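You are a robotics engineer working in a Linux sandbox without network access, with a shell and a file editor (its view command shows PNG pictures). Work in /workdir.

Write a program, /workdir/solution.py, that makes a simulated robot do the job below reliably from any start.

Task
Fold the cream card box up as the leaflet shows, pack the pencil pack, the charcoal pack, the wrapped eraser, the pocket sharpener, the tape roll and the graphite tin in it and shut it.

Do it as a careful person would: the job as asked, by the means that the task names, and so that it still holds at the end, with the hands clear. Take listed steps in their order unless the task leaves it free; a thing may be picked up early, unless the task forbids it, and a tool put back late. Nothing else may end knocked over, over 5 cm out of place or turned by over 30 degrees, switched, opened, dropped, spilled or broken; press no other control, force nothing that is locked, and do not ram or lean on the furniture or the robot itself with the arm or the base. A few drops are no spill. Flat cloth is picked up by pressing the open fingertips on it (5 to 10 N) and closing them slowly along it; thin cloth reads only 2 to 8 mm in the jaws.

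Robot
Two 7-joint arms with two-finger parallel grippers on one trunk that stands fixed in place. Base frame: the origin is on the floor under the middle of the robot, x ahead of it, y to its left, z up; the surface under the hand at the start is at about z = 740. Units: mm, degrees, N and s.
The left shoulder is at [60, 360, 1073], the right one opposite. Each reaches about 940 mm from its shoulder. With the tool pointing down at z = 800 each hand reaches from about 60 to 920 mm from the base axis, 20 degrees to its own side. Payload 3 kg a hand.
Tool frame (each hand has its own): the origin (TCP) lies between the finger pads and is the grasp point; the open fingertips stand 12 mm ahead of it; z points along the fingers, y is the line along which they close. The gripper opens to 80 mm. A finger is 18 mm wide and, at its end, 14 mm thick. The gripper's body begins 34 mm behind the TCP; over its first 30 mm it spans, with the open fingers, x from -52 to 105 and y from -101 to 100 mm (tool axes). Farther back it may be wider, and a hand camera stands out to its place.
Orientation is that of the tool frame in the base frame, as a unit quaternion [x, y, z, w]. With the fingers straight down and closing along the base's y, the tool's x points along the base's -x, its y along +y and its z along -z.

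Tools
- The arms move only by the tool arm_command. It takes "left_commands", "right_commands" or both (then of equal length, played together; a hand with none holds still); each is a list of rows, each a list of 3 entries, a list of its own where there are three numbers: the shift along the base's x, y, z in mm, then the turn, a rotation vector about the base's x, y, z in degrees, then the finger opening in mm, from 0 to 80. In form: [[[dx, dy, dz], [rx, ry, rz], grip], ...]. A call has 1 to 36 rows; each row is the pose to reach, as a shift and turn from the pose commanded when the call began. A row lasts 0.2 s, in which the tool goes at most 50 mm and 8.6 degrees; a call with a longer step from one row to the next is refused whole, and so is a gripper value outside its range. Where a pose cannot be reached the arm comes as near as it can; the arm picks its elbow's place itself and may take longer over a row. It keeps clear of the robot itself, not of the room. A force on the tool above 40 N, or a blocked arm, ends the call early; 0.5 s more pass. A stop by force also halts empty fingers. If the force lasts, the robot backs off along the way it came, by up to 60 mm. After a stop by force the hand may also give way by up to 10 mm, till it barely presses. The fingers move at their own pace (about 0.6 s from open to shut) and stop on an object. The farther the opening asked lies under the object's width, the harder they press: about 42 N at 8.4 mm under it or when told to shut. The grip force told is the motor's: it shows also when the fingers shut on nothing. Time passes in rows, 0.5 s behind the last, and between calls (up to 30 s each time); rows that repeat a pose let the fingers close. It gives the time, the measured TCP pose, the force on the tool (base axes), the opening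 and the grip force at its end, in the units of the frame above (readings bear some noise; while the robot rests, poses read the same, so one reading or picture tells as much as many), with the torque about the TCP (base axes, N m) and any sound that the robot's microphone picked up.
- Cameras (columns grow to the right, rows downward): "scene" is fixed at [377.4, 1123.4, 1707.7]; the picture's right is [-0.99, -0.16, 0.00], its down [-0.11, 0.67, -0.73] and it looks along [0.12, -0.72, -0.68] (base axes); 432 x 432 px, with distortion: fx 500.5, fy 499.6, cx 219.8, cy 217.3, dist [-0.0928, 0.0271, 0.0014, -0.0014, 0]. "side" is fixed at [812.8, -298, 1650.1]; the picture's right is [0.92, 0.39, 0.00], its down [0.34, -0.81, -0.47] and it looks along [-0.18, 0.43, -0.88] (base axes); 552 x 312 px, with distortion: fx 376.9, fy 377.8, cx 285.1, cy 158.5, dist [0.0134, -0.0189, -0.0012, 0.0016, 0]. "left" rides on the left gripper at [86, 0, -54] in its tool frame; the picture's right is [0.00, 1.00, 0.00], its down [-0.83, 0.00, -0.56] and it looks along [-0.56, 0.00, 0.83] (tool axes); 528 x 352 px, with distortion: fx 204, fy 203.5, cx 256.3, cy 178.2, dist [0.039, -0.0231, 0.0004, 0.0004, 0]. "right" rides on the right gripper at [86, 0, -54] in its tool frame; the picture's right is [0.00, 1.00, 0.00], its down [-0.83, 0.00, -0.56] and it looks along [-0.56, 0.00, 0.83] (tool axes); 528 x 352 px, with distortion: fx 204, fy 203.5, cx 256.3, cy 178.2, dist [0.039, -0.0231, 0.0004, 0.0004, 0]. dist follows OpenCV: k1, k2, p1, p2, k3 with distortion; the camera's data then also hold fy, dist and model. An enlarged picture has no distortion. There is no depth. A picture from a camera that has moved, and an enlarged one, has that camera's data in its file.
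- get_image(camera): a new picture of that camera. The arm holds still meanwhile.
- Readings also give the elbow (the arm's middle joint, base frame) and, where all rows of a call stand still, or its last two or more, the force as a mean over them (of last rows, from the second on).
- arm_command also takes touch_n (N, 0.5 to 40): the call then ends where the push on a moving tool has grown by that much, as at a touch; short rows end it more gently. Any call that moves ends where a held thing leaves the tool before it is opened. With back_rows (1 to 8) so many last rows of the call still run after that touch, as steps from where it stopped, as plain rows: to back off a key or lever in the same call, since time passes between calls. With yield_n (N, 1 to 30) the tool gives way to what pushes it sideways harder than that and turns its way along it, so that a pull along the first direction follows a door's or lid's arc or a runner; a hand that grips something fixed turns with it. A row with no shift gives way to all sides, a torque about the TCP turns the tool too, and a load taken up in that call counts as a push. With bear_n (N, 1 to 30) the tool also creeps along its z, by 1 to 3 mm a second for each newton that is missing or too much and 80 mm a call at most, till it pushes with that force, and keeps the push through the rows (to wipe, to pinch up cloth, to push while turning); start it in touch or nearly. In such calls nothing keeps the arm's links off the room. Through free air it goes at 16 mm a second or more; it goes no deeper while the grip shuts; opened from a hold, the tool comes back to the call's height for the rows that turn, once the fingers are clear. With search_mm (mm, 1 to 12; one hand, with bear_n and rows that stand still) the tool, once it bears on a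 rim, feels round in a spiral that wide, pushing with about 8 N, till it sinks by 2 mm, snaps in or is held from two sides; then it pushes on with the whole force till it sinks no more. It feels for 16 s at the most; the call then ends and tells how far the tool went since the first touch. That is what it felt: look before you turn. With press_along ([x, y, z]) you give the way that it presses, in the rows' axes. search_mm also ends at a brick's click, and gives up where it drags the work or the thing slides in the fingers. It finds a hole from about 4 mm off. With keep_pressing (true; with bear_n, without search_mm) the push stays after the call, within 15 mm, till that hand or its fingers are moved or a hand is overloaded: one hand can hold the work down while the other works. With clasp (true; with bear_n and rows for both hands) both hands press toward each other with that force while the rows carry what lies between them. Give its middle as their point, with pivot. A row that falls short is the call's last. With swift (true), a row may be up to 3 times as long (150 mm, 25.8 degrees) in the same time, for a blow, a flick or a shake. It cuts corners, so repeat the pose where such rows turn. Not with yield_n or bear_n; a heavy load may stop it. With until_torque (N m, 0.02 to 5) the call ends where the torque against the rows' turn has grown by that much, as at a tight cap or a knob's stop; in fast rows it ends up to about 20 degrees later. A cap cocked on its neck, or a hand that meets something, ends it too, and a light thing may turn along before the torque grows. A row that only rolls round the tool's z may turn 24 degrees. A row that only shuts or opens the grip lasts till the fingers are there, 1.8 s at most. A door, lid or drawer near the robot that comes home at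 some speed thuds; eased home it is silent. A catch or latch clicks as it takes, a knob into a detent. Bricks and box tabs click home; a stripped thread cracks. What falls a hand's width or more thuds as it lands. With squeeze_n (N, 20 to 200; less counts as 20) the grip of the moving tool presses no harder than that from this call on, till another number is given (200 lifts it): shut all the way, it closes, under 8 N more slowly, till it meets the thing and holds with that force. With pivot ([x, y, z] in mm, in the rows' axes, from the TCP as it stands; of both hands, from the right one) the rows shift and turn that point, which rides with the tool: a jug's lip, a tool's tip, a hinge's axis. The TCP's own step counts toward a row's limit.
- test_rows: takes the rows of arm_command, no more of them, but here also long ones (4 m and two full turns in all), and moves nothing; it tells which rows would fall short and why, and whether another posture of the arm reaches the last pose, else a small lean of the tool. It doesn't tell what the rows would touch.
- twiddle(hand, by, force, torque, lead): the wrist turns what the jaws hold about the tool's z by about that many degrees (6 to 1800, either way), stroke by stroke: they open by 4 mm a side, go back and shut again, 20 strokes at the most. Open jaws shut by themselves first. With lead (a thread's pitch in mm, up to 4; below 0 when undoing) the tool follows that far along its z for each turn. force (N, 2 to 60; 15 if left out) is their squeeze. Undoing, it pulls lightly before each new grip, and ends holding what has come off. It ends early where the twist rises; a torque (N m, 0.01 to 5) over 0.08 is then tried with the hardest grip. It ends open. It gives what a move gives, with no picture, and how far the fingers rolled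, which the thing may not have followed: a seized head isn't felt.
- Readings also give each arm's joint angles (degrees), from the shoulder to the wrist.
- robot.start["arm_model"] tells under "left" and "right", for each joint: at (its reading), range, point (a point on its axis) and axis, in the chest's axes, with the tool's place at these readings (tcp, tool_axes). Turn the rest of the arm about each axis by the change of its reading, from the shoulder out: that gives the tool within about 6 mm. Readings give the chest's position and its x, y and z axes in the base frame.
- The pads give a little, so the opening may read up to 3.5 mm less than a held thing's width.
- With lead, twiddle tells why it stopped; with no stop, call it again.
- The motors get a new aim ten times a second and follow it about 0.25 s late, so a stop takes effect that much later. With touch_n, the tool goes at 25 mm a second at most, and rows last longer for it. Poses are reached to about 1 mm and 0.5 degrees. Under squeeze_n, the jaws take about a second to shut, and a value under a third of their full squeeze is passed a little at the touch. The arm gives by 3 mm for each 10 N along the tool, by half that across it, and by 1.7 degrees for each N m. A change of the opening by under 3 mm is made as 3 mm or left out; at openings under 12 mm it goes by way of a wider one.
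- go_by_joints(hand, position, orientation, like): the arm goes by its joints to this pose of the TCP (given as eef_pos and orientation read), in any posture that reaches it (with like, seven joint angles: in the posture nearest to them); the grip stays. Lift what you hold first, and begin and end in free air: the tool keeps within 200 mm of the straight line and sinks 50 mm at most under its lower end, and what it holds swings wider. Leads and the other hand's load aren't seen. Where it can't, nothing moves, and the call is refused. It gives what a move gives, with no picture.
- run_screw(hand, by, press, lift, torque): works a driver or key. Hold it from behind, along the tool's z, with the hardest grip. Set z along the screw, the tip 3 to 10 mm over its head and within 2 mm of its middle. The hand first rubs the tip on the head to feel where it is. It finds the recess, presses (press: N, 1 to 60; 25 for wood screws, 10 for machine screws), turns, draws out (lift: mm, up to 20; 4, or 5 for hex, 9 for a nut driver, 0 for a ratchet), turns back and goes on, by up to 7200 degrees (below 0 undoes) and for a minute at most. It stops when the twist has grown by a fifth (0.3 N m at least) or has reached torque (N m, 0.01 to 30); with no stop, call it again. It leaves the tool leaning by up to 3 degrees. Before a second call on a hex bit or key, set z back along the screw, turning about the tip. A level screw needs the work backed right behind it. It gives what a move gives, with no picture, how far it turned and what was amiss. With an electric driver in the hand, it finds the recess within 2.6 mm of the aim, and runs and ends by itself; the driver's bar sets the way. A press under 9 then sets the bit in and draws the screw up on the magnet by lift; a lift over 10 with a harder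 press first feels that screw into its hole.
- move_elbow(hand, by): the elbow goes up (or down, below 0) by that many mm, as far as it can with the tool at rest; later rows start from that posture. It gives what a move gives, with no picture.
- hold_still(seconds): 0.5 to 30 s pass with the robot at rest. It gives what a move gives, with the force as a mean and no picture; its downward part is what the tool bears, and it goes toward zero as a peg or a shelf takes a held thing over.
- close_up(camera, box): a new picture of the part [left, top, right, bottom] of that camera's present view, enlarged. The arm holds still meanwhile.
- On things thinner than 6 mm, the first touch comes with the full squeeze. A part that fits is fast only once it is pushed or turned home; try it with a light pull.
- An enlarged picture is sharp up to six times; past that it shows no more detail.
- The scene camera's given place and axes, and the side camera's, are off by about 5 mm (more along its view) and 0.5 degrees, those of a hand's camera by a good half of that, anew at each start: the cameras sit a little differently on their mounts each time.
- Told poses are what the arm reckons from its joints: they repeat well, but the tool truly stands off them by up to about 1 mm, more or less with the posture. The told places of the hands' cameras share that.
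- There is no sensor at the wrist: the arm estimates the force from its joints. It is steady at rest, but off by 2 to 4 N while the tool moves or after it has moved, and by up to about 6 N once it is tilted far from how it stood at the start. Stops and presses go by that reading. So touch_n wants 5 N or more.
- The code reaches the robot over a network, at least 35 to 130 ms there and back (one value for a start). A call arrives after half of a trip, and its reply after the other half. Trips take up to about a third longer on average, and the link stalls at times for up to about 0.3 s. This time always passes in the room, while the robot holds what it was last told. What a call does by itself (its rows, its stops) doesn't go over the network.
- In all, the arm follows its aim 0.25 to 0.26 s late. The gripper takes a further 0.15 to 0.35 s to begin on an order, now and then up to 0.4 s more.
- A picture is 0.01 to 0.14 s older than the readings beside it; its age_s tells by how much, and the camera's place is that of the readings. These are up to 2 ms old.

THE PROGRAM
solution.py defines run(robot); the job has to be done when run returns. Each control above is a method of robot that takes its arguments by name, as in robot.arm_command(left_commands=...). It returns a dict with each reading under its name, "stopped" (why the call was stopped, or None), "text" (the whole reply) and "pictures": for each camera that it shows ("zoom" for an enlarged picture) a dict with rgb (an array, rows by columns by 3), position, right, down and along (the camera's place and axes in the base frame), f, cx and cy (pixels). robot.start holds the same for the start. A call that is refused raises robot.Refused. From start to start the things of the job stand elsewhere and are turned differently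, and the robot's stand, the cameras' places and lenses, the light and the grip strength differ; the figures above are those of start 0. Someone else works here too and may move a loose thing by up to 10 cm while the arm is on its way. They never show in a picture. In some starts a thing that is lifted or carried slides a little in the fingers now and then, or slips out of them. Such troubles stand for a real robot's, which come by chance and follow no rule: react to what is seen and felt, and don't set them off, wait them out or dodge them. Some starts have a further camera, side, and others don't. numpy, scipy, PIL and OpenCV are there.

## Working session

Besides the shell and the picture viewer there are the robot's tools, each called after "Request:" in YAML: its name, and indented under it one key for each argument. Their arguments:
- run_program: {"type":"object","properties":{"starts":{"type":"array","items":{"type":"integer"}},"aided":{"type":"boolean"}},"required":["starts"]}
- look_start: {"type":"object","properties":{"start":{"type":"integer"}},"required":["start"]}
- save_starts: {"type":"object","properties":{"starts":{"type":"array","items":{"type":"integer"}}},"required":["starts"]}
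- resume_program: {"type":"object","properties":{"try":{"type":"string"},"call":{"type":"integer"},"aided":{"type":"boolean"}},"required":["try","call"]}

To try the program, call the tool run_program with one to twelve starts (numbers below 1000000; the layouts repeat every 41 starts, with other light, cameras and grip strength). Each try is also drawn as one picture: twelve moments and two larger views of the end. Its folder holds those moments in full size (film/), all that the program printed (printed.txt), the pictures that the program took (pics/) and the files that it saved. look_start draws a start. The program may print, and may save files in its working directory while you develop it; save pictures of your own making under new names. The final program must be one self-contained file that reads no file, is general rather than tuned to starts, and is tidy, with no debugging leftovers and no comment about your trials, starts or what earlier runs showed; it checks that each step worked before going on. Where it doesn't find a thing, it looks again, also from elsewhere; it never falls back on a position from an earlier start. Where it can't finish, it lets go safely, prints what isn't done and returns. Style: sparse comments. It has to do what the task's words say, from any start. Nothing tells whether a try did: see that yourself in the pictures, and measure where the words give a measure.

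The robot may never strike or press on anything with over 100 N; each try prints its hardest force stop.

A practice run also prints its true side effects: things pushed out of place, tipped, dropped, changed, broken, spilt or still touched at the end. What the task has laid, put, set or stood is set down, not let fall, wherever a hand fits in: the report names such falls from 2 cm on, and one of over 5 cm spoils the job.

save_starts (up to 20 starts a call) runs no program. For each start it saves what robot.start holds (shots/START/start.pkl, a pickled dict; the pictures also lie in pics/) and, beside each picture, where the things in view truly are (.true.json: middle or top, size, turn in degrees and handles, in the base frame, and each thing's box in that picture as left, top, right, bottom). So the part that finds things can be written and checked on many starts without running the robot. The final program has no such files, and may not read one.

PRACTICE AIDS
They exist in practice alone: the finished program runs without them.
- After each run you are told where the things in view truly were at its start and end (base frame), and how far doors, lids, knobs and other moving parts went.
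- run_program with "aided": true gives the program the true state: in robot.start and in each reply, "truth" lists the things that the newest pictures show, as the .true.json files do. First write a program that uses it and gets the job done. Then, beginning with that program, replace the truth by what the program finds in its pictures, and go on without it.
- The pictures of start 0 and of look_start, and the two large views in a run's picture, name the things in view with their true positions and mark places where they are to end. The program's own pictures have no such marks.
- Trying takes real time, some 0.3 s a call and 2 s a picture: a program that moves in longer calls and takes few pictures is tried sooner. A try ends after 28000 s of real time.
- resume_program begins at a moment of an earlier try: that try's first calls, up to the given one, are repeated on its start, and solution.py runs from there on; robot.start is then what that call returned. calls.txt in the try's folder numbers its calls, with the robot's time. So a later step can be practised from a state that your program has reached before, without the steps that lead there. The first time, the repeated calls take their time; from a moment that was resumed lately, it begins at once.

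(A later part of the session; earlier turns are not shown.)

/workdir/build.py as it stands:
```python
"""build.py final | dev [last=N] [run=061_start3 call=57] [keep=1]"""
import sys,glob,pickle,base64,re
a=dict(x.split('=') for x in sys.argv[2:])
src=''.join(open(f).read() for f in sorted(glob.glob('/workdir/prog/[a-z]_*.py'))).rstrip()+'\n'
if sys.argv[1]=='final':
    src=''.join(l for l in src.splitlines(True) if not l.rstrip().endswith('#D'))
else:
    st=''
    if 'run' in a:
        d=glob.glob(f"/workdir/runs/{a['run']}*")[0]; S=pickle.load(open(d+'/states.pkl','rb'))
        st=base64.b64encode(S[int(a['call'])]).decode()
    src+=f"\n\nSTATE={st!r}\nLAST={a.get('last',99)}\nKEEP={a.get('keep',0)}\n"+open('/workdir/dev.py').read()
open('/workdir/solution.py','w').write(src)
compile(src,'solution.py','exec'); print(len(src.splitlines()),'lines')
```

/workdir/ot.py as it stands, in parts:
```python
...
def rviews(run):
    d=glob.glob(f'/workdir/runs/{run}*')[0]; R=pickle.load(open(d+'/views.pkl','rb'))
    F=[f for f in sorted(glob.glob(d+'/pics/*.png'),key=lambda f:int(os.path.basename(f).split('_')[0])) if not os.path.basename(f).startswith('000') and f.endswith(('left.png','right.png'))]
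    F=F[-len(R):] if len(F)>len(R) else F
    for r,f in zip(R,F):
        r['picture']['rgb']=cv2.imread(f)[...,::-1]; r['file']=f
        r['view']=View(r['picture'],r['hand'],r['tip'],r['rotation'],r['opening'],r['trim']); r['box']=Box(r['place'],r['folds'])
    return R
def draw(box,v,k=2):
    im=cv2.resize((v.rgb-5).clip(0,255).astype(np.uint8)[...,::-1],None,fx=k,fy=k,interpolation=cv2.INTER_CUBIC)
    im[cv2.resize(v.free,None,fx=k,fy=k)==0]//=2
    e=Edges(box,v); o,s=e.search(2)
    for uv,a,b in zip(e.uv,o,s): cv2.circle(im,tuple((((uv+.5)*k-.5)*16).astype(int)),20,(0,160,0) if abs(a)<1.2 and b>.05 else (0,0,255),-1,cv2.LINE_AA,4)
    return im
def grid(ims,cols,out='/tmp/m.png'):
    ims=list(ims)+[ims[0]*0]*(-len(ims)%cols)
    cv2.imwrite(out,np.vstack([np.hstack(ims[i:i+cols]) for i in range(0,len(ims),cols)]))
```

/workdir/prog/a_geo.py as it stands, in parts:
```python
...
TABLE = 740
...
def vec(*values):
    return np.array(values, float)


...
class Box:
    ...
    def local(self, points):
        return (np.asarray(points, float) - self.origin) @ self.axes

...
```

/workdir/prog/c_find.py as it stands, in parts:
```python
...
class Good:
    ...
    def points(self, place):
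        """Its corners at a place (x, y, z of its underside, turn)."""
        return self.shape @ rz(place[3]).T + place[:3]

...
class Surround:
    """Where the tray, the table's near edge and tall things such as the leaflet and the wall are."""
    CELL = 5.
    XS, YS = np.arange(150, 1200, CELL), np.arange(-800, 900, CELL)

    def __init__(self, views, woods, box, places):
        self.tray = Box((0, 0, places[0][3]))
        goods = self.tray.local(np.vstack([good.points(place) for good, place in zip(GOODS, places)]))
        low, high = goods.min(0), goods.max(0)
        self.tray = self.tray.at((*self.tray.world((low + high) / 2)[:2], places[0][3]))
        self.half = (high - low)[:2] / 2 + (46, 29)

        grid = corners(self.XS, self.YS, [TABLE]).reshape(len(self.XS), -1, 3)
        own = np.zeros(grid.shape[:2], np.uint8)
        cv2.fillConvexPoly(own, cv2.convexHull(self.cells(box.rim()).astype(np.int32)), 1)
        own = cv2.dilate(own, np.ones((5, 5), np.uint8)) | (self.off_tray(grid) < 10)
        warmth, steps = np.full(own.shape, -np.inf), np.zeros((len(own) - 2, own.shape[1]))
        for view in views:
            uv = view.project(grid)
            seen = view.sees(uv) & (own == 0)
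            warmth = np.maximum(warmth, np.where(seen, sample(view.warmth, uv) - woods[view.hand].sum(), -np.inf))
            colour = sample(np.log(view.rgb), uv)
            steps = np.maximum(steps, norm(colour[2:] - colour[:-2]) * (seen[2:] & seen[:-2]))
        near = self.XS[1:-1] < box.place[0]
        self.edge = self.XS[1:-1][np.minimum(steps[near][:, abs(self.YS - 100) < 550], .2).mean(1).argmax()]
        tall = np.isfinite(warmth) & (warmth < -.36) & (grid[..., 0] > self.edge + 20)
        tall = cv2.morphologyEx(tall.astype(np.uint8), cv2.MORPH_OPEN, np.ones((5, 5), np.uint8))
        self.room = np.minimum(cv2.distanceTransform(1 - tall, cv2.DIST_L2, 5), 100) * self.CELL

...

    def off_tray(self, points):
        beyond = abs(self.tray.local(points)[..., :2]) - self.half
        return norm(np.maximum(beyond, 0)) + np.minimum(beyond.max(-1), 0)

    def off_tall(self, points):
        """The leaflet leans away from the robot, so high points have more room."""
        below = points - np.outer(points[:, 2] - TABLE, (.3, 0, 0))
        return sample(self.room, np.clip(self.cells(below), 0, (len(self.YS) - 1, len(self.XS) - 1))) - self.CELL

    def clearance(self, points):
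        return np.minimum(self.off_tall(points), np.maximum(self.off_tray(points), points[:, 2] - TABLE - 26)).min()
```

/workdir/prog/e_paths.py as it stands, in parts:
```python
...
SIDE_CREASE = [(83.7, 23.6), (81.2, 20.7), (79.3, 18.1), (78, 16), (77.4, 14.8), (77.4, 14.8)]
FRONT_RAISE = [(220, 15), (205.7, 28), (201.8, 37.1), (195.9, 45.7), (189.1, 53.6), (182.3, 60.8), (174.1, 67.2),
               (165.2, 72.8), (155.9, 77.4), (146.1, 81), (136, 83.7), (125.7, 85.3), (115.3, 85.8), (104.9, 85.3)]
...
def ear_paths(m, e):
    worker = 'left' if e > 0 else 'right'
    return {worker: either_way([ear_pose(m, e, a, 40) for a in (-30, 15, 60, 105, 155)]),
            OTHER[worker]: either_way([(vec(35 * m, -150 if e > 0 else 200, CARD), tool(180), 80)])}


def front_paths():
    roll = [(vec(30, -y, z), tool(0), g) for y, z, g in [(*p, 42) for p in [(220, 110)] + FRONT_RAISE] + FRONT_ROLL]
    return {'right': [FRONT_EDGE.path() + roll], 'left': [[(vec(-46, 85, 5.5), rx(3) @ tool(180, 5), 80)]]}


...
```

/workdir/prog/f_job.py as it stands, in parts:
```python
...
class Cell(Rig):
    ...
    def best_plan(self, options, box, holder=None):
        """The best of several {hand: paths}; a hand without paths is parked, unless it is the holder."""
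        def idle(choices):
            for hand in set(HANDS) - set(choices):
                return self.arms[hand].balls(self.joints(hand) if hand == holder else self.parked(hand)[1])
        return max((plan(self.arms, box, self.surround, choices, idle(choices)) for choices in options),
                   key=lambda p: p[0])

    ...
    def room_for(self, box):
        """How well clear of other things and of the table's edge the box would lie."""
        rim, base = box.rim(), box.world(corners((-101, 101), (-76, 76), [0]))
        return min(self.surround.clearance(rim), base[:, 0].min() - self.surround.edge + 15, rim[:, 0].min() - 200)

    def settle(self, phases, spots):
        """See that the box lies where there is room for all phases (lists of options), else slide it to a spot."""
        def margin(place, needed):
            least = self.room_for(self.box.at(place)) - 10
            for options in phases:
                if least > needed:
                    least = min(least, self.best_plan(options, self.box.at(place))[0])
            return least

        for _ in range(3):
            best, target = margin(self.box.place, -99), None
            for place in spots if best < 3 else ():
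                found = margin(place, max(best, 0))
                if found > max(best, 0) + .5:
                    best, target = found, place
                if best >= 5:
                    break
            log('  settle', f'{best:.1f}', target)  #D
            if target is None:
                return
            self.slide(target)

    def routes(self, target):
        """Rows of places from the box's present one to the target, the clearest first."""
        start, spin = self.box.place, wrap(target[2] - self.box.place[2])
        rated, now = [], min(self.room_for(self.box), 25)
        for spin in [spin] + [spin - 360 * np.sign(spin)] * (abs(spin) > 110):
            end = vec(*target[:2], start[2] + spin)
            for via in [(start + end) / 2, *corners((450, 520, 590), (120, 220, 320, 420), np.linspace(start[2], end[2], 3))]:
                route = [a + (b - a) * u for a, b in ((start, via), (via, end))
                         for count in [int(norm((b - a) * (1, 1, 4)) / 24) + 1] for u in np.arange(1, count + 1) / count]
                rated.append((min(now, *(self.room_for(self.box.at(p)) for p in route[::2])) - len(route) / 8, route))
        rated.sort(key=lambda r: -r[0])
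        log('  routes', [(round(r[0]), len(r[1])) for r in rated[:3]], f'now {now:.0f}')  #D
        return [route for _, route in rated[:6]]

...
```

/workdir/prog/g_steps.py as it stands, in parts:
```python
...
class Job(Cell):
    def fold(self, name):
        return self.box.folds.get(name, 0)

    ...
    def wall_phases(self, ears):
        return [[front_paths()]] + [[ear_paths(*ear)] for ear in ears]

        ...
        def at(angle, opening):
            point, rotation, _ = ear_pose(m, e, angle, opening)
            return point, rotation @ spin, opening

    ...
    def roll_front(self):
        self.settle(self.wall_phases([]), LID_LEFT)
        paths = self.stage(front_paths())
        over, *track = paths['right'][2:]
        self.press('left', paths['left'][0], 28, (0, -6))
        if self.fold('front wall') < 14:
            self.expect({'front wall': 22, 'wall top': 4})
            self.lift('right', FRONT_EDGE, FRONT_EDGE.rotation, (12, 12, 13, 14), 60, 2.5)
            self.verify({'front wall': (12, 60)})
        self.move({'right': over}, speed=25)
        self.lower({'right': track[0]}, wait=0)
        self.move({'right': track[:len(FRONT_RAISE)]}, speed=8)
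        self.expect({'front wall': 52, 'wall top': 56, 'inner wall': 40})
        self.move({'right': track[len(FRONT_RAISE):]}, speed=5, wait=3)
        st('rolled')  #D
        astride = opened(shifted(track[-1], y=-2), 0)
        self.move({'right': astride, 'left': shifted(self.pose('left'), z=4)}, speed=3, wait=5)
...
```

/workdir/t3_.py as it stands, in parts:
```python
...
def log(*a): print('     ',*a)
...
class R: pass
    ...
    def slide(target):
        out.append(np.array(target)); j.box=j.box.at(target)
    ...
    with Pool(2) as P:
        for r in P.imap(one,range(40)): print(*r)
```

```bash
cd /workdir; python3 - <<'EOF'
def sub(f,a,b,n=1):
    s=open(f).read(); assert s.count(a)>=1,(f,a); open(f,'w').write(s.replace(a,b,n))
sub('prog/c_find.py','''    def off_tray(self, points):
        beyond = abs(self.tray.local(points)[..., :2]) - self.half
''','''    def off_tray(self, points, inset=0):
        beyond = abs(self.tray.local(points)[..., :2]) - self.half + inset
''')
sub('prog/c_find.py','''        return np.minimum(self.off_tall(points), np.maximum(self.off_tray(points), points[:, 2] - TABLE - 26)).min()''',
'''        height = points[:, 2] - TABLE
        return min(self.off_tall(points).min(), np.maximum(self.off_tray(points), height - 12).min(),
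                   np.maximum(self.off_tray(points, self.BORDER), height - 26).min())''')
sub('prog/c_find.py','''    CELL = 5.
''','''    CELL, BORDER = 5., vec(46, 29)
''')
sub('prog/c_find.py','/ 2 + (46, 29)','/ 2 + self.BORDER')
sub('prog/e_paths.py','FRONT_RAISE = [(220, 15)','FRONT_RAISE = [(219, 18)')
sub('prog/e_paths.py','[(220, 110)]','[(219, 110)]')
s=open('prog/f_job.py').read()
a=s.index('    def settle('); b=s.index('    def routes(')
s=s[:a]+'''    def settle(self, phases, spots):
        """Slide the box to a spot with room for the next phase, and for as many later ones as can be."""
        def merit(place):
            box, margins = self.box.at(place), []
            least = self.room_for(box) - 5
            for options in phases:
                if least > 0:
                    least = min(least, self.best_plan(options, box)[0])
                margins.append(np.clip(least, 0, 5))
            return 10 * margins[0] + sum(margins), margins

        for _ in range(3):
            (best, margins), target = merit(self.box.place), None
            if margins[0] >= 3:
                return
            for place in spots:
                found, margins = merit(place)
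                if found > best + 5 * (target is None):
                    best, target = found, place
                if margins[-1] == 5:
                    break
            log('  settle', f'{best:.1f}', target)  #D
            if target is None:
                return
            self.slide(target)

'''+s[b:]
open('prog/f_job.py','w').write(s)
sub('prog/g_steps.py','return [[front_paths()]] + [[ear_paths(*ear)] for ear in ears]','return [[ear_paths(*ear)] for ear in ears] + [[front_paths()]]')
sub('prog/g_steps.py',"self.fold('front wall') < 14","self.fold('front wall') < 16")
sub('prog/g_steps.py',"'front wall': (12, 60)","'front wall': (14, 60)")
EOF
sed -i 's/P.imap(one,range(40))/P.imap(one,[0,2,3,18,23,24,33,35])/' t3_.py; timeout 570 python3 t3_.py; python3 build.py dev last=3
```

```text
0 [array([520., 240., -15.])] [7, 8, 21, 7, 6] 38 [516.0, -115.0] 1
2 [array([520., 200., -15.])] [6, 13, 17, 12, 6] 38 [551.0, -161.0] 1
3 [array([520., 240., -15.])] [7, 8, 21, 7, 7] 26 [607.0, -150.0] 1
18 [array([520., 240., -15.])] [7, 8, 21, 7, 6] 23 [545.0, -152.0] 1
23 [] [14, 9, 17, 4, 7] 47 [528.0, -214.0] 1
24 [array([520., 240.,   0.])] [5, 17, 14, 14, 6] 29 [595.0, -114.0] 2
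33 [] [8, 17, 16, -99, 6] 64 [562.0, -90.0] 1
35 [array([520., 200., -15.])] [6, 13, 17, 12, 6] 38 [649.0, -135.0] 1
1492 lines
```

Request:
run_program:
  starts: [0,2,10,25]
  aided: true

```text
start 0: the program ran to its end; ended at 166 s after 93 calls; force stops 0; side effects: none; picture: runs/059_start0/film.png
truly, at the start (base frame, mm): cream card box middle [589.0, 243.0, 741.0], turned 46.0 degrees; pencil pack middle [607.0, -140.0, 753.0], turned -106.0 degrees; cream card box inside top [588.0, 245.0, 743.0], turned 46.0 degrees; charcoal pack middle [550.0, -114.0, 753.0], turned -106.0 degrees; wrapped eraser middle [502.0, -61.0, 753.0], turned -106.0 degrees; pocket sharpener middle [476.0, -153.0, 755.0], turned -106.0 degrees; tape roll middle [441.0, -43.0, 754.0], turned -106.0 degrees; graphite tin middle [414.0, -136.0, 754.0], turned -106.0 degrees; cream card box back wall middle [517.0, 313.0, 741.0], turned to -0.0 degrees (shut 90.0, open 0.0); cream card box right side middle [676.0, 334.0, 741.0], turned to 0.0 degrees (shut 90.0, open 0.0); cream card box right back ear middle [603.0, 403.0, 741.0], turned to 0.0 degrees (shut 90.0, open 0.0); goods tray middle [516.0, -115.0, 746.0], turned -106.0 degrees; cream card box front wall middle [662.0, 174.0, 741.0], turned to -0.0 degrees (shut 90.0, open 0.0); cream card box right front ear middle [750.0, 264.0, 741.0], turned to -0.0 degrees (shut 90.0, open 0.0); cream card box lid middle [448.0, 378.0, 741.0], turned to 0.0 degrees (shut 90.0, open 0.0); cream card box wall top middle [681.0, 156.0, 741.0], turned to -0.0 degrees (shut 90.0, open 0.0)
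truly, at the end (base frame, mm): cream card box middle [583.0, 241.0, 742.0], turned 47.0 degrees; pencil pack middle [607.0, -140.0, 753.0], turned -106.0 degrees; cream card box inside top [582.0, 242.0, 743.0], turned 47.0 degrees; charcoal pack middle [550.0, -114.0, 753.0], turned -106.0 degrees; wrapped eraser middle [502.0, -61.0, 753.0], turned -106.0 degrees; pocket sharpener middle [476.0, -153.0, 755.0], turned -106.0 degrees; tape roll middle [441.0, -43.0, 754.0], turned -106.0 degrees; graphite tin middle [414.0, -136.0, 754.0], turned -106.0 degrees; cream card box left side middle [514.0, 168.0, 765.0], turned to 92.3 degrees (shut 90.0, open 0.0); cream card box right side middle [652.0, 314.0, 765.0], turned to 92.6 degrees (shut 90.0, open 0.0); cream card box left front ear middle [573.0, 89.0, 766.0], turned to -34.5 degrees (shut 90.0, open 0.0); cream card box left back ear middle [435.0, 222.0, 766.0], turned to -35.8 degrees (shut 90.0, open 0.0); cream card box right back ear middle [594.0, 390.0, 766.0], turned to -35.6 degrees (shut 90.0, open 0.0); cream card box right front ear middle [734.0, 259.0, 766.0], turned to -34.8 degrees (shut 90.0, open 0.0); cream card box back wall middle [510.0, 310.0, 742.0], turned to 0.0 degrees (shut 90.0, open 0.0); cream card box front wall middle [656.0, 172.0, 742.0], turned to 0.0 degrees (shut 90.0, open 0.0)
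truly, parts that move: cream card box back wall turns from 90 (shut) to 0 (open) degrees: -0 at the start, -0 to -0 on the way, 0 at the end; cream card box right side turns from 90 (shut) to 0 (open) degrees: 0 at the start, 0 to 157.5 on the way, 92.6 at the end; cream card box right back ear turns from 90 (shut) to 0 (open) degrees: 0 at the start, -65.1 to 0 on the way, -35.6 at the end; cream card box front wall turns from 90 (shut) to 0 (open) degrees: -0 at the start, -0 to -0 on the way, 0 at the end; cream card box right front ear turns from 90 (shut) to 0 (open) degrees: -0 at the start, -63.8 to -0 on the way, -34.8 at the end; cream card box lid turns from 90 (shut) to 0 (open) degrees: 0 at the start, 0 to 0 on the way, 0 at the end; cream card box wall top turns from 90 (shut) to 0 (open) degrees: -0 at the start, -0 to -0 on the way, -0 at the end; cream card box left side turns from 90 (shut) to 0 (open) degrees: 0 at the start, 0 to 157.2 on the way, 92.3 at the end

start 2: the program ran to its end; ended at 257 s after 142 calls; force stops 0; side effects: set box is still touched; picture: runs/059_start2/film.png
truly, at the start (base frame, mm): cream card box middle [540.0, 159.0, 741.0], turned -94.0 degrees; pencil pack middle [459.0, -186.0, 753.0], turned 105.0 degrees; cream card box inside top [542.0, 159.0, 743.0], turned -94.0 degrees; charcoal pack middle [521.0, -179.0, 753.0], turned 105.0 degrees; wrapped eraser middle [590.0, -200.0, 753.0], turned 105.0 degrees; pocket sharpener middle [565.0, -108.0, 755.0], turned 105.0 degrees; tape roll middle [652.0, -184.0, 754.0], turned 105.0 degrees; graphite tin middle [627.0, -91.0, 754.0], turned 105.0 degrees; cream card box back wall middle [640.0, 152.0, 741.0], turned to -0.0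 degrees (shut 90.0, open 0.0); goods tray middle [551.0, -161.0, 746.0], turned 105.0 degrees; cream card box lid middle [735.0, 147.0, 741.0], turned to 0.0 degrees (shut 90.0, open 0.0); cream card box left back ear middle [647.0, 277.0, 741.0], turned to 0.0 degrees (shut 90.0, open 0.0); cream card box right back ear middle [632.0, 28.0, 741.0], turned to 0.0 degrees (shut 90.0, open 0.0); cream card box left side middle [548.0, 284.0, 741.0], turned to 0.0 degrees (shut 90.0, open 0.0); cream card box right side middle [532.0, 34.0, 741.0], turned to 0.0 degrees (shut 90.0, open 0.0); cream card box left lid wing middle [745.0, 261.0, 741.0], turned to 0.0 degrees (shut 90.0, open 0.0)
truly, at the end (base frame, mm): cream card box middle [536.0, 159.0, 741.0], turned -93.0 degrees; pencil pack middle [459.0, -186.0, 753.0], turned 105.0 degrees; cream card box inside top [537.0, 159.0, 743.0], turned -93.0 degrees; charcoal pack middle [521.0, -179.0, 753.0], turned 105.0 degrees; wrapped eraser middle [590.0, -200.0, 753.0], turned 105.0 degrees; pocket sharpener middle [565.0, -108.0, 755.0], turned 105.0 degrees; tape roll middle [652.0, -184.0, 754.0], turned 105.0 degrees; graphite tin middle [627.0, -91.0, 754.0], turned 105.0 degrees; cream card box left side middle [541.0, 260.0, 765.0], turned to 92.7 degrees (shut 90.0, open 0.0); cream card box left back ear middle [636.0, 270.0, 766.0], turned to -35.8 degrees (shut 90.0, open 0.0); cream card box left front ear middle [445.0, 281.0, 766.0], turned to -35.0 degrees (shut 90.0, open 0.0); cream card box front wall middle [435.0, 165.0, 742.0], turned to 0.0 degrees (shut 90.0, open 0.0); cream card box back wall middle [636.0, 154.0, 741.0], turned to 0.0 degrees (shut 90.0, open 0.0); cream card box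 right side middle [529.0, 36.0, 749.0], turned to 19.6 degrees (shut 90.0, open 0.0); cream card box wall top middle [409.0, 166.0, 742.0], turned to -0.0 degrees (shut 90.0, open 0.0); cream card box inner wall middle [382.0, 167.0, 742.0], turned to -0.0 degrees (shut 90.0, open 0.0)
truly, parts that move: cream card box back wall turns from 90 (shut) to 0 (open) degrees: -0 at the start, -0 to -0 on the way, 0 at the end; cream card box lid turns from 90 (shut) to 0 (open) degrees: 0 at the start, 0 to 0 on the way, 0 at the end; cream card box left back ear turns from 90 (shut) to 0 (open) degrees: 0 at the start, -64.9 to 0 on the way, -35.8 at the end; cream card box right back ear turns from 90 (shut) to 0 (open) degrees: 0 at the start, 0 to 0 on the way, 0 at the end; cream card box left side turns from 90 (shut) to 0 (open) degrees: 0 at the start, 0 to 157.2 on the way, 92.7 at the end; cream card box right side turns from 90 (shut) to 0 (open) degrees: 0 at the start, 0 to 44.4 on the way, 19.6 at the end; cream card box left lid wing turns from 90 (shut) to 0 (open) degrees: 0 at the start, 0 to 0 on the way, 0 at the end; cream card box left front ear turns from 90 (shut) to 0 (open) degrees: -0 at the start, -63.6 to -0 on the way, -35 at the end
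not done: fold side 2 the box was lost from view

start 10: the program ran to its end; ended at 190 s after 105 calls; force stops 1, the hardest at 44 N; side effects: none; picture: runs/059_start10/film.png
truly, at the start (base frame, mm): cream card box middle [423.0, 220.0, 741.0], turned 16.0 degrees; pencil pack middle [544.0, -135.0, 753.0], turned 10.0 degrees; cream card box inside top [422.0, 222.0, 743.0], turned 16.0 degrees; charcoal pack middle [545.0, -198.0, 753.0], turned 10.0 degrees; wrapped eraser middle [519.0, -265.0, 753.0], turned 10.0 degrees; pocket sharpener middle [613.0, -248.0, 755.0], turned 10.0 degrees; tape roll middle [531.0, -328.0, 754.0], turned 10.0 degrees; graphite tin middle [625.0, -311.0, 754.0], turned 10.0 degrees; goods tray middle [561.0, -229.0, 746.0], turned 10.0 degrees; cream card box right front ear middle [572.0, 157.0, 741.0], turned to -0.0 degrees (shut 90.0, open 0.0); cream card box inner wall middle [466.0, 73.0, 741.0], turned to -0.0 degrees (shut 90.0, open 0.0); cream card box wall top middle [459.0, 98.0, 741.0], turned to -0.0 degrees (shut 90.0, open 0.0); cream card box front wall middle [451.0, 124.0, 741.0], turned to -0.0 degrees (shut 90.0, open 0.0); cream card box right side middle [543.0, 255.0, 741.0], turned to 0.0 degrees (shut 90.0, open 0.0); box leaflet middle [894.0, 239.0, 873.0], turned -86.0 degrees; cream card box right back ear middle [514.0, 351.0, 741.0], turned to 0.0 degrees (shut 90.0, open 0.0)
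truly, at the end (base frame, mm): cream card box middle [416.0, 233.0, 742.0], turned 17.0 degrees; pencil pack middle [544.0, -135.0, 753.0], turned 10.0 degrees; cream card box inside top [416.0, 235.0, 743.0], turned 17.0 degrees; charcoal pack middle [545.0, -198.0, 753.0], turned 10.0 degrees; wrapped eraser middle [519.0, -265.0, 753.0], turned 10.0 degrees; pocket sharpener middle [613.0, -248.0, 755.0], turned 10.0 degrees; tape roll middle [531.0, -328.0, 754.0], turned 10.0 degrees; graphite tin middle [625.0, -311.0, 754.0], turned 10.0 degrees; cream card box right side middle [512.0, 262.0, 765.0], turned to 93.1 degrees (shut 90.0, open 0.0); cream card box left side middle [320.0, 204.0, 765.0], turned to 92.6 degrees (shut 90.0, open 0.0); cream card box right back ear middle [500.0, 357.0, 766.0], turned to -36.2 degrees (shut 90.0, open 0.0); cream card box right front ear middle [556.0, 174.0, 766.0], turned to -34.5 degrees (shut 90.0, open 0.0); cream card box left back ear middle [278.0, 290.0, 766.0], turned to -35.9 degrees (shut 90.0, open 0.0); cream card box left front ear middle [333.0, 106.0, 766.0], turned to -34.3 degrees (shut 90.0, open 0.0); cream card box back wall middle [387.0, 329.0, 742.0], turned to 0.0 degrees (shut 90.0, open 0.0); cream card box front wall middle [446.0, 137.0, 742.0], turned to 0.0 degrees (shut 90.0, open 0.0)
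truly, parts that move: cream card box right front ear turns from 90 (shut) to 0 (open) degrees: -0 at the start, -63.1 to -0 on the way, -34.5 at the end; cream card box inner wall turns from 90 (shut) to 0 (open) degrees: -0 at the start, -0 to -0 on the way, -0 at the end; cream card box wall top turns from 90 (shut) to 0 (open) degrees: -0 at the start, -0 to -0 on the way, -0 at the end; cream card box front wall turns from 90 (shut) to 0 (open) degrees: -0 at the start, -0 to -0 on the way, 0 at the end; cream card box right side turns from 90 (shut) to 0 (open) degrees: 0 at the start, 0 to 157.4 on the way, 93.1 at the end; cream card box right back ear turns from 90 (shut) to 0 (open) degrees: 0 at the start, -65.8 to 0 on the way, -36.2 at the end; cream card box back wall turns from 90 (shut) to 0 (open) degrees: -0 at the start, -0 to -0 on the way, 0 at the end; cream card box right lid wing turns from 90 (shut) to 0 (open) degrees: 0 at the start, 0 to 0 on the way, 0 at the end

start 25: the program ran to its end; ended at 153 s after 99 calls; force stops 0; side effects: set box is still touched; picture: runs/059_start25/film.png
truly, at the start (base frame, mm): cream card box middle [605.0, 115.0, 741.0], turned 45.0 degrees; pencil pack middle [596.0, -247.0, 753.0], turned 84.0 degrees; cream card box inside top [604.0, 116.0, 743.0], turned 45.0 degrees; charcoal pack middle [657.0, -264.0, 753.0], turned 84.0 degrees; wrapped eraser middle [713.0, -308.0, 753.0], turned 84.0 degrees; pocket sharpener middle [724.0, -213.0, 755.0], turned 84.0 degrees; tape roll middle [777.0, -315.0, 754.0], turned 84.0 degrees; graphite tin middle [788.0, -220.0, 754.0], turned 84.0 degrees; cream card box right side middle [693.0, 203.0, 741.0], turned to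 0.0 degrees (shut 90.0, open 0.0); cream card box back wall middle [534.0, 185.0, 741.0], turned to -0.0 degrees (shut 90.0, open 0.0); cream card box right back ear middle [622.0, 273.0, 741.0], turned to 0.0 degrees (shut 90.0, open 0.0); cream card box front wall middle [676.0, 44.0, 741.0], turned to -0.0 degrees (shut 90.0, open 0.0); cream card box right front ear middle [766.0, 131.0, 741.0], turned to -0.0 degrees (shut 90.0, open 0.0); cream card box wall top middle [695.0, 25.0, 741.0], turned to -0.0 degrees (shut 90.0, open 0.0); cream card box right lid wing middle [545.0, 336.0, 741.0], turned to 0.0 degrees (shut 90.0, open 0.0); cream card box lid middle [467.0, 252.0, 741.0], turned to -0.0 degrees (shut 90.0, open 0.0)
truly, at the end (base frame, mm): cream card box middle [584.0, 131.0, 741.0], turned 46.0 degrees; pencil pack middle [596.0, -247.0, 753.0], turned 84.0 degrees; cream card box inside top [583.0, 132.0, 743.0], turned 46.0 degrees; charcoal pack middle [657.0, -264.0, 753.0], turned 84.0 degrees; wrapped eraser middle [713.0, -308.0, 753.0], turned 84.0 degrees; pocket sharpener middle [724.0, -213.0, 755.0], turned 84.0 degrees; tape roll middle [777.0, -315.0, 754.0], turned 84.0 degrees; graphite tin middle [788.0, -220.0, 754.0], turned 84.0 degrees; cream card box right side middle [670.0, 222.0, 742.0], turned to 0.0 degrees (shut 90.0, open 0.0); cream card box back wall middle [511.0, 200.0, 741.0], turned to 0.0 degrees (shut 90.0, open 0.0); cream card box right back ear middle [598.0, 290.0, 742.0], turned to 0.0 degrees (shut 90.0, open 0.0); cream card box front wall middle [657.0, 62.0, 742.0], turned to 0.0 degrees (shut 90.0, open 0.0); cream card box right front ear middle [744.0, 151.0, 742.0], turned to 0.0 degrees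 (shut 90.0, open 0.0); cream card box left side middle [498.0, 40.0, 742.0], turned to 0.0 degrees (shut 90.0, open 0.0); cream card box wall top middle [676.0, 43.0, 742.0], turned to -0.0 degrees (shut 90.0, open 0.0); cream card box inner wall middle [695.0, 25.0, 742.0], turned to -0.0 degrees (shut 90.0, open 0.0)
truly, parts that move: cream card box right side turns from 90 (shut) to 0 (open) degrees: 0 at the start, 0 to 0 on the way, 0 at the end; cream card box back wall turns from 90 (shut) to 0 (open) degrees: -0 at the start, -0 to -0 on the way, 0 at the end; cream card box right back ear turns from 90 (shut) to 0 (open) degrees: 0 at the start, 0 to 0 on the way, 0 at the end; cream card box front wall turns from 90 (shut) to 0 (open) degrees: -0 at the start, -0 to -0 on the way, 0 at the end; cream card box right front ear turns from 90 (shut) to 0 (open) degrees: -0 at the start, -0 to -0 on the way, 0 at the end; cream card box wall top turns from 90 (shut) to 0 (open) degrees: -0 at the start, -0 to -0 on the way, -0 at the end; cream card box right lid wing turns from 90 (shut) to 0 (open) degrees: 0 at the start, 0 to 0 on the way, 0 at the end; cream card box lid turns from 90 (shut) to 0 (open) degrees: -0 at the start, -0 to -0 on the way, 0 at the end
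not done: fold side 1 the box was lost from view
```

```bash
cd /workdir; for s in 0 2; do echo "--- $s"; cut -c1-200 runs/059_start$s/log.txt; done
```

```text
--- 0
  0     0 ===== 0 find the box and the goods (real 0 cpu 1)
 12    19 calibrated [588.8 243.2  46.4]  (np.float64(1473.1535510525819), np.int64(2017)) box[-0.  -0.3]-0.4/0 
 14    23   spot wrapped eraser [501.2 -59.7 745.   74.3] 0.82 err [-0.8  1.3  0. ] 0 tilt 0
 14    23   spot pocket sharpener [ 476.8 -152.8  745.    75. ] 0.88 err [0.8 0.2 0. ] 1 tilt 0
 14    23   spot tape roll [440.7 -43.  745.   31.8] 0.92 err [-0.3  0.   0. ] -42 tilt 0
 14    23   spot graphite tin [ 415.1 -135.7  745.    19.4] 0.82 err [1.1 0.3 0. ] -55 tilt 0
 14    23   spot pencil pack [ 606.8 -140.2  745.    73.7] 0.85 err [-0.2 -0.2  0. ] -0 tilt 0
 14    23   spot charcoal pack [ 550.8 -113.9  745.    74.3] 0.91 err [0.8 0.1 0. ] 0 tilt 0
 14    23 surround [ 513.6 -112.2   73.7] [116.1 140.2] 325.0 [516.0, -115.0, 746.0]
 14    23 ===== 1 fold side 1 (real 42 cpu 12)
 14    23   stage 16 [ -51.   45.   60.  110.  -46.   56. -193.] [ 33.  44.  15.  86.  18.  44. -17.]
 14    23   go ['left', 'right'] 25
 19    33   look [588.2 244.4  46.4]  [329.4 444. ] | box[-0.5 -1.6]-0.4/0 
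 24    41 press     L[115.2  -0.9 133.7][-0.9 -1.  -1.2]80 R[-54.2  -0.5   6.8][-5.8 -0.7 26.5]0 box[ 0.3 -0.9]-0.4/0 
 26    41   look [589.  244.2  46.4]  [185. 324.] | box[-0.2 -0.1]-0.4/0 
 31    50 pre       L[107.5   0.7   2.2][14.7 -1.7  0.9]80 R[-54.6   0.2   6.8][-6.5 -0.8 26.9]0 box[-0.2 -0.1]0.6/0 
 32    54 lifted    L[88.6 -0.2 31.5][ 0.1 -0.9  0.1]80 R[-54.6   0.2   6.8][-5.7 -0.7 26.6]0 box[-0.2 -0.1]0.6/0 Rs=15
 39    66 pre       L[104.5   0.1   4.9][17.4 -1.3  2.9]80 R[-54.6   0.2   6.8][-6.3 -0.7 26.9]0 box[-0.2 -0.1]0.6/0 Rs=20
 40    70 lifted    L[87.1  0.3 28.9][ 8.6 -1.2 -1.3]80 R[-54.6   0.2   6.8][-5.8 -0.7 26.6]0 box[-0.2 -0.1]0.6/0 Rs=56
 43    72   look [589.7 244.9  47.2] Rs=34 [155.3 256. ] [25. 30.] | box[-1.2 -0.1]-0.2/0 Rs=28
 46    85 over      L[85.9  0.6 28.1][3.8 2.5 5. ]0 R[-55.6   1.    6.8][-5.2 -0.7 26.2]0 box[-1.2 -0.1]-0.2/0 Rs=129
 53    96 held      L[76.1 -0.3 13.3][ 2.  -4.  13.6]0 R[-55.5   1.    6.8][-4.8 -0.6 26.2]0 box[-1.2 -0.1]-0.2/0 RB=-65 RF=-64 Rs=157
 57   102   look [586.4 243.7  46.8] RB=-34 RF=-33 Rs=94 [331.5 662. ] [30. 72.] [26.8 60. ] [11. 53.] | box[-0.8 -1.6]0.2/0 RB=-36 RF=-35 Rs=93
 57   102 ===== 2 fold side 2 (real 154 cpu 17)
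 57   102   stage 4 [ 12.  45.  45.  96. -39.  53. -65.] [ -58.   34.   60.  131.  -16.   23. -122.]
 57   102   go ['left', 'right'] 25
 62   113   look [586.7 241.2  46.9] RB=-34 RF=-35 Rs=93 [332.1 514. ] | box[0.8 0.4]0.1/0 RB=-36 RF=-35 Rs=93
 68   122 press     L[54.9 -0.4  6.5][ 3.9 -0.4 30.3]0 R[-115.7    2.   132.7][ 1.2 -0.3 -0.8]80 box[0.8 0.4]0.1/0 RB=-36 RF=-35 Rs=93
 70   122   look [586.3 241.9  46.7] RB=-34 RF=-34 Rs=93 [137.8 299. ] | box[ 0.6 -0.4]0.3/0 RB=-36 RF=-35 Rs=93
 75   131 pre       L[54.7 -1.   6.5][ 4.5 -0.5 29.4]0 R[-106.9   -0.1    2. ][-14.9  -3.    7.4]80 box[ 0.6 -0.4]0.3/0 RB=-36 RF=-35 Rs=93
 76   135 lifted    L[54.7 -1.   6.5][ 4.8 -0.7 29.1]0 R[-94.5  -0.3  33.4][-18.1  -2.7   9. ]80 box[ 1.3 -1.2]0.3/0 Ls=43 RB=-36 RF=-35 Rs=93
 79   138   look [586.9 241.5  46.7] Ls=24 RB=-35 RF=-34 Rs=92 [100.4 222. ] [22. 30.] | box[1.8 0.2]0.3/0 Ls=19 RB=-36 RF=-35 Rs=93
 82   150 over      L[54.5 -0.4  6.5][ 3.7 -0.3 30.3]0 R[-86.4   0.1  26.1][-2.5 -0.7  1.6]0 box[1.8 0.2]0.3/0 Ls=131 RB=-36 RF=-35 Rs=93
 89   161 held      L[54.4 -0.4  6.5][ 4.1 -0.6 29.8]0 R[-76.7   0.1  14. ][-6.9 -0.2  6.2]0 box[1.8 0.2]0.3/0 LB=-65 LF=-63 Ls=156 RB=-36 RF=-35 Rs=93
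 93   166   look [582.6 240.   46.6] LB=-35 LF=-34 Ls=93 RB=-36 RF=-35 Rs=93 [300.6 521. ] [29.1 44. ] [30.8 60. ] [30.3 57. ] | box[1.  0.4]0.4/0 LB=-36 LF=-34 Ls=92 RB=-36 RF=-35 Rs=93
 93   166 ===== END [582.6 240.   46.6] LB=-35 LF=-34 Ls=93 RB=-36 RF=-35 Rs=93 | box[1.  0.4]0.4/0 LB=-36 LF=-34 Ls=92 RB=-36 RF=-35 Rs=93 (real 236)
--- 2
  0     0 ===== 0 find the box and the goods (real 0 cpu 1)
 12    19 calibrated [539.7 158.5 -93.6]  (np.float64(1507.8642870534745), np.int64(2037)) box[-0.5  0.3]-0.4/0 
 14    23   spot wrapped eraser [ 589.8 -201.   745.   103.8] 0.88 err [-0.2 -1.   0. ] -1 tilt 0
 14    23   spot pocket sharpener [ 564.7 -106.2  745.   105. ] 0.88 err [-0.3  1.8  0. ] -0 tilt 0
 14    23   spot tape roll [ 650.2 -182.5  745.    18.8] 0.92 err [-1.8  1.5  0. ] -86 tilt 0
 14    23   spot graphite tin [626.3 -89.8 745.   23.9] 0.88 err [-0.7  1.2  0. ] -81 tilt 0
 14    23   spot pencil pack [ 460.1 -186.2  745.   104.8] 0.85 err [ 1.1 -0.2  0. ] -0 tilt 0
 14    23   spot charcoal pack [ 521.7 -178.3  745.   104.8] 0.91 err [0.7 0.7 0. ] -0 tilt 0
 14    23 surround [ 553.2 -161.6  104.8] [116.7 139.4] 325.0 [551.0, -161.0, 746.0]
 14    23 ===== 1 fold side 1 (real 41 cpu 12)
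 14    23   stage 14 [ -6.   9.  15. 139.   0.  32.   5.] [ 29.  31.  15. 108.  -1.  35. -44.]
 14    23   go ['left', 'right'] 24
 19    31   look [538.7 158.5 -93.7]  [251. 424.] | box[-0.5  1.2]-0.3/0 
 24    40 press     L[-116.6    0.6  133. ][0.4 0.  0.9]80 R[54.4  0.6  3.4][ 7.8 -2.4 29.7]60 box[-0.5  1.2]-0.3/0 
 26    40   look [540.8 158.5 -93.6]  [126.7 252. ] | box[-0.5 -0.8]-0.4/0 
 31    48 pre       L[-108.9    0.3    2.5][-14.6   2.8   3.2]80 R[54.1 -1.4  3.4][ 7.6 -2.1 29.6]60 box[-0.5  0.2]-0.4/0 
 32    52 lifted    L[-95.1   0.5  35.6][-15.6  -0.4   8.5]80 R[54.3 -1.3  3.4][ 7.7 -1.9 29.5]60 box[-0.5  0.2]-0.4/0 Ls=45
 35    54   look [540.  158.3 -93.7] Ls=21 [104.8 182. ] [25.8 31. ] | box[-0.8  0.9]-0.3/0 Ls=20
 38    67 over      L[-86.    0.4  27.1][-2.3  1.2  3.6]0 R[53.9 -0.5  3.4][ 6.4 -1.7 29.3]60 box[-0.8  0.9]-0.3/0 Ls=134
 45    78 held      L[-77.1   0.3  14.6][-0.3  2.3 10.9]0 R[53.6 -0.4  3.4][ 5.9 -1.2 29. ]60 box[-1.8  0.9]0.7/0 LB=-65 LF=-64 Ls=157
 49    84   look [538.6 158.3 -93.7] LB=-36 LF=-35 Ls=94 [354.8 650. ] [53.3 87. ] [15.8 38. ] [21.6 34. ] | box[-0.8  1.4]0.7/0 LB=-36 LF=-35 Ls=93
 49    84 ===== 2 fold side 2 (real 129 cpu 17)
 49    84   stage 13 [ 40.  25.   0. 114.   2.  39.  42.] [-31.  14.  45. 138.  -0.  30. -81.]
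 49    84   go ['right', 'left'] 24
 54    93   look [538.9 158.3 -93.5] LB=-36 LF=-35 Ls=94 [333.5 579. ] | box[-0.8  1. ]0.5/0 LB=-36 LF=-35 Ls=93
 60   103 press     L[-54.8   0.4   4.3][-5.7 -1.1 31.2]60 R[117.   -0.5 132.4][-0.4  1.5 -0.6]80 box[-0.8  1. ]0.5/0 LB=-36 LF=-35 Ls=93
 62   103   look [539.3 159.6 -93.6] LB=-36 LF=-35 Ls=94 [120.1 285. ] | box[0.6 0.7]0.6/0 LB=-36 LF=-35 Ls=93
 62   103 !! TROUBLE the box was lost from view
 62   103           L[-54.8   0.4   4.3][-5.7 -1.1 31.2]60 R[117.   -0.5 132.4][-0.4  1.5 -0.6]80 box[-0.8  1. ]0.5/0 LB=-36 LF=-35 Ls=93
 65   109   go ['left', 'right'] 25
 73   120   over [537.1 158.9 -93.5] LB=-38 LF=-37 Ls=95 [ 897.5 1395. ] | box[-0.2  0.9]0.5/0 LB=-36 LF=-35 Ls=93
 73   120   stage 13 [ 40.  25.   0. 114.   2.  39.  42.] [-31.  14.  45. 139.   0.  30. -81.]
 73   120   go ['left', 'right'] 24
 78   139   look [537.2 157.7 -93.4] LB=-36 LF=-36 Ls=94 [352.3 580. ] | box[-1.4  0.8]0.4/0 LB=-36 LF=-35 Ls=93
 83   147 press     L[-54.2   0.5   4.5][-4.  -0.3 29.4]59 R[115.3  -0.5 133.5][-1.  -0.4 -1.2]80 box[-1.4  0.8]0.4/0 LB=-36 LF=-35 Ls=93
 85   147   look [537.8 159.1 -93.6] LB=-36 LF=-36 Ls=94 [130.6 287. ] | box[0.1 0.2]0.6/0 LB=-36 LF=-35 Ls=93
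 90   156 pre       L[-52.8  -0.1   4.5][-4.3 -0.1 29.1]59 R[108.5   0.1   1.6][14.3 -2.6  3.4]80 box[0.1 0.2]0.6/0 LB=-36 LF=-35 Ls=93
 91   160 lifted    L[-53.5   0.2   4.3][-5.5  0.3 29.2]59 R[94.7  1.3 34. ][14.4 -0.7  6.5]80 box[0.  1.2]0.6/0 LB=-36 LF=-35 Ls=93 Rs=44
 94   162   look [538.3 160.  -93.3] LB=-36 LF=-36 Ls=94 Rs=13 [100.4 224. ] [24.9 31. ] | box[1.  0.8]0.3/0 LB=-36 LF=-35 Ls=93 Rs=20
 94   162 !! TROUBLE the box was lost from view
 94   162           L[-53.4   0.2   4.3][-5.   0.2 29.3]59 R[119.   -0.6  66.2][-0.9 -0.7 -1.4]80 box[0.  1.2]0.6/0 LB=-36 LF=-35 Ls=93 Rs=20
 98   172   go ['left', 'right'] 25
106   182   over [536.3 159.3 -93.1] LB=-38 LF=-37 Ls=95 Rs=18 [ 809.1 1373. ] | box[-0.8  0.6]0.1/0 LB=-36 LF=-35 Ls=93 Rs=20
106   182   stage 13 [ 40.  25.   0. 114.   3.  39.  42.] [-31.  14.  45. 139.   1.  30. -81.]
106   182   go ['left', 'right'] 24
111   201   look [536.3 158.6 -93. ] LB=-36 LF=-36 Ls=94 Rs=21 [301. 569.] | box[-1.4  0.6]0.0/0 LB=-36 LF=-35 Ls=93 Rs=20
116   209 press     L[-55.7   0.5   4.1][-5.  -1.  30.2]60 R[116.5  -0.1 132.4][0.2 1.2 0.5]80 box[-1.5  1.6]0.0/0 LB=-36 LF=-35 Ls=93 Rs=20
118   209   look [537.1 160.2 -93.3] LB=-36 LF=-36 Ls=94 Rs=20 [ 95.9 278. ] | box[0.1 0.9]0.3/0 LB=-36 LF=-35 Ls=93 Rs=20
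118   209 !! TROUBLE the box was lost from view
118   209           L[-55.7   0.5   4.1][-5.  -1.  30.2]60 R[116.5  -0.1 132.4][0.2 1.2 0.5]80 box[-1.5  1.6]0.0/0 LB=-36 LF=-35 Ls=93 Rs=20
121   215   go ['left', 'right'] 25
129   227   over [534.6 159.3 -93. ] LB=-38 LF=-36 Ls=94 Rs=18 [ 812.5 1368. ] | box[-0.7  1.3]0.0/0 LB=-36 LF=-35 Ls=93 Rs=20
129   227   stage 13 [ 40.  25.   0. 114.   3.  39.  41.] [-31.  13.  45. 139.   1.  30. -81.]
129   227   go ['left', 'right'] 24
134   247   look [534.4 158.4 -93. ] LB=-36 LF=-36 Ls=94 Rs=21 [324. 566.] | box[-1.7  1.5]-0.0/0 LB=-36 LF=-35 Ls=93 Rs=20
140   256 press     L[-55.3   1.5   4.3][-5.9 -1.  31.9]60 R[115.9  -0.2 132.8][ 0.5 -0.2  0.1]80 box[-0.7  1.5]-0.0/0 LB=-36 LF=-35 Ls=93 Rs=20
142   256   look [534.6 158.4 -92.7] LB=-36 LF=-36 Ls=94 Rs=22 [107.7 276. ] | box[-0.7  1.4]-0.3/0 LB=-36 LF=-35 Ls=93 Rs=20
142   256 !! TROUBLE the box was lost from view
142   256           L[-55.3   1.5   4.3][-5.9 -1.  31.9]60 R[115.9  -0.2 132.8][ 0.5 -0.2  0.1]80 box[-0.7  1.5]-0.0/0 LB=-36 LF=-35 Ls=93 Rs=20
142   256 GAVE UP the box was lost from view
```

```bash
cd /workdir; python3 - <<'EOF'
from ot import *
R=rviews('059_start2')
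for i,r in enumerate(R): print(i,r['n'],r['hand'],end='; ')
sel=[r for r in R if r['n'] in (48,49,61,62,93,94)]
nxt=lambda r:[q for q in R if q['n']>r['n']+1][0]['box']
B={48:nxt(sel[1]),49:nxt(sel[1]),61:sel[2]['box'],62:sel[2]['box'],93:sel[4]['box'],94:sel[4]['box']}
grid([cv2.resize(draw(B[r['n']],r['view']),None,fx=.75,fy=.75,interpolation=cv2.INTER_AREA) for r in sel],2)
EOF
for s in 10 25; do echo "--- $s"; grep -v spot runs/059_start$s/log.txt | cut -c1-170 | head -24; done
```

```text
0 2 left; 1 3 right; 2 5 left; 3 6 right; 4 8 left; 5 9 right; 6 11 left; 7 12 right; 8 14 right; 9 19 left; 10 20 right; 11 27 left; 12 28 right; 13 34 left; 14 35 right; 15 37 left; 16 39 right; 17 43 left; 18 44 right; 19 51 left; 20 52 right; 21 58 left; 22 59 right; 23 61 left; 24 63 right; 25 67 left; 26 68 right; 27 74 left; 28 75 right; 29 81 left; 30 82 right; 31 84 left; 32 86 right; 33 90 left; 34 91 right; 35 98 left; 36 99 right; --- 10
  0     0 ===== 0 find the box and the goods (real 0 cpu 1)
 12    20 calibrated [422.7 219.8  16.4]  (np.float64(1419.0487803173392), np.int64(1974)) box[0.4 0.1]-0.4/0 
 14    23 surround [ 561.  -231.    10.3] [115.3 140. ] 165.0 [561.0, -229.0, 746.0]
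 14    23 ===== 1 fold side 1 (real 43 cpu 12)
 14    23   stage 17 [ 51.  24.  15. 117. -13.  39. -32.] [  -8.    6.   15.  142.   37.   50. -180.]
 14    23   go ['left', 'right'] 25
 19    34   look [422.1 219.6  16.5]  [215.3 379. ] | box[1.  0.1]-0.5/0 
 22    39    >> arm_command stopped in row 6 (left hand): the force on the tool passed its limit at 44 N (the readings are from after the stop); the commanded pose is now
 22    39 !! TROUBLE a move was stopped (stopped in row 6 (left hand): the force on the tool passed its limit at 44 N (the readings are from after the stop); the commande
 22    39           L[57.4  0.8 10.2][-0.4  0.7  3.8]0 R[-115.8   -0.2  132.2][-0.5 -1.1  0.4]80 box[2.5 1.7]-0.5/0 
 25    45   go ['left', 'right'] 25
 33    56   over [419.5 235.1  17.2]  [ 661.9 1082. ] | box[ 0.4 -0.2]-0.2/0 
 33    56   stage 17 [ 52.  25.  15. 115. -13.  40. -32.] [ -10.    5.   15.  143.   37.   50. -181.]
 33    56   go ['left', 'right'] 25
 38    67   look [419.2 234.7  17.2]  [225.9 378. ] | box[0.9 0.1]-0.2/0 
 44    77 press     L[54.8 -0.1  8.1][ 5.1 -1.5 31. ]0 R[-115.8    0.3  132.5][-0.9 -1.4  0.8]80 box[0.9 0.1]-0.2/0 
 46    77   look [418.7 234.7  17. ]  [164.3 354. ] | box[ 1.4 -0.1]0.0/0 
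 51    86 pre       L[55.3 -0.1  8.1][ 5.6 -1.5 30.8]0 R[-107.     0.7    1.8][-13.9  -2.6   4.3]80 box[ 1.4 -0.1]0.0/0 
 52    90 lifted    L[55.3 -0.1  8.1][ 6.1 -1.5 30.4]0 R[-95.6   0.6  32.4][-19.5  -4.4   9.8]80 box[1.7 0.9]0.0/0 Ls=42
 55    93   look [418.8 234.8  17. ] Ls=24 [130.3 265. ] [23. 30.] | box[1.5 0.8]0.0/0 Ls=18
 58   105 over      L[55.1 -0.2  8.1][ 5.1 -1.5 31.5]0 R[-86.2   0.3  26.5][-5.3 -0.2  3. ]0 box[1.5 0.8]0.0/0 Ls=132
 65   117 held      L[55.1 -0.2  8.1][ 5.4 -1.5 31.2]0 R[-76.3   0.4  14.1][-3.8  2.4 10.7]0 box[1.5 0.8]0.0/0 LB=-66 LF=-63 Ls=157
 69   122   look [415.3 233.8  16.7] LB=-35 LF=-35 Ls=92 [217. 430.] [33.9 60. ] [35.4 60. ] [25. 56.] | box[1. 1.]0.3/0 LB=-36 LF=-34 Ls=93
 69   122 ===== 2 fold side 2 (real 163 cpu 22)
--- 25
  0     0 ===== 0 find the box and the goods (real 0 cpu 1)
 12    19 calibrated [605.7 114.   45.4]  (np.float64(1338.8966951196826), np.int64(2146)) box[0.2 1.2]-0.4/0 
 14    22 surround [ 695.1 -258.5   84.1] [116.6 140.7] 235.0 [691.0, -257.0, 746.0]
 14    22 ===== 1 fold side 1 (real 42 cpu 12)
 14    22   stage 14 [-16.  43.  60. 114. -49.  50. -64.] [-44.  45.  60. 122. -40.  26. -95.]
 14    22   go ['left', 'left', 'right'] 25
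 20    34   look [603.4 115.7  45.3]  [213.7 386. ] | box[ 0.7 -1.6]-0.3/0 
 26    44 press     L[55.6  0.2  6.1][ 5.3  0.2 30.4]0 R[-116.3   -3.   132.6][ 0.6 -0.8 -0.6]80 box[ 0.6 -3. ]-0.3/0 
 28    44   look [606.6 112.   45. ]  [108.3 321. ] | box[1.  1.9]-0.0/0 
 28    44 !! TROUBLE the box was lost from view
 28    44           L[55.6  0.2  6.1][ 5.3  0.2 30.4]0 R[-116.3   -3.   132.6][ 0.6 -0.8 -0.6]80 box[ 0.6 -3. ]-0.3/0 
 31    51   go ['left', 'right'] 25
 39    62   over [587.  128.5  46.5]  [ 663.9 1082. ] | box[0.4 1.8]-0.5/0 
 39    62   stage 14 [-14.  42.  60. 115. -49.  50. -63.] [ -39.   48.   60.  107.  -25.   59. -103.]
 39    62   go ['left', 'right'] 25
 44    71   look [584.4 130.6  46.6]  [247.4 428. ] | box[ 0.7 -1.6]-0.6/0 
 50    80 press     L[55.  -0.2  5.4][ 7.8  3.5 32.2]60 R[-117.1   -3.7  133.2][-0.1  1.6  0.6]80 box[ 0.7 -1.6]-0.6/0 
 52    80   look [587.  127.7  46.3]  [126.8 328. ] | box[1.  2.4]-0.3/0 
 52    80 !! TROUBLE the box was lost from view
 52    80           L[55.  -0.2  5.4][ 7.8  3.5 32.2]60 R[-117.1   -3.7  133.2][-0.1  1.6  0.6]80 box[ 0.7 -1.6]-0.6/0 
 55    87   go ['left', 'right'] 25
 63    98   over [586.3 129.5  46.6]  [ 718.9 1118. ] | box[0.3 2. ]-0.6/0 
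 63    98   stage 14 [-14.  42.  60. 115. -49.  50. -63.] [ -39.   48.   60.  107.  -25.   59. -103.]
 63    98   go ['left', 'right'] 25Traceback (most recent call last):
  File "<stdin>", line 6, in <module>
IndexError: list index out of range
```

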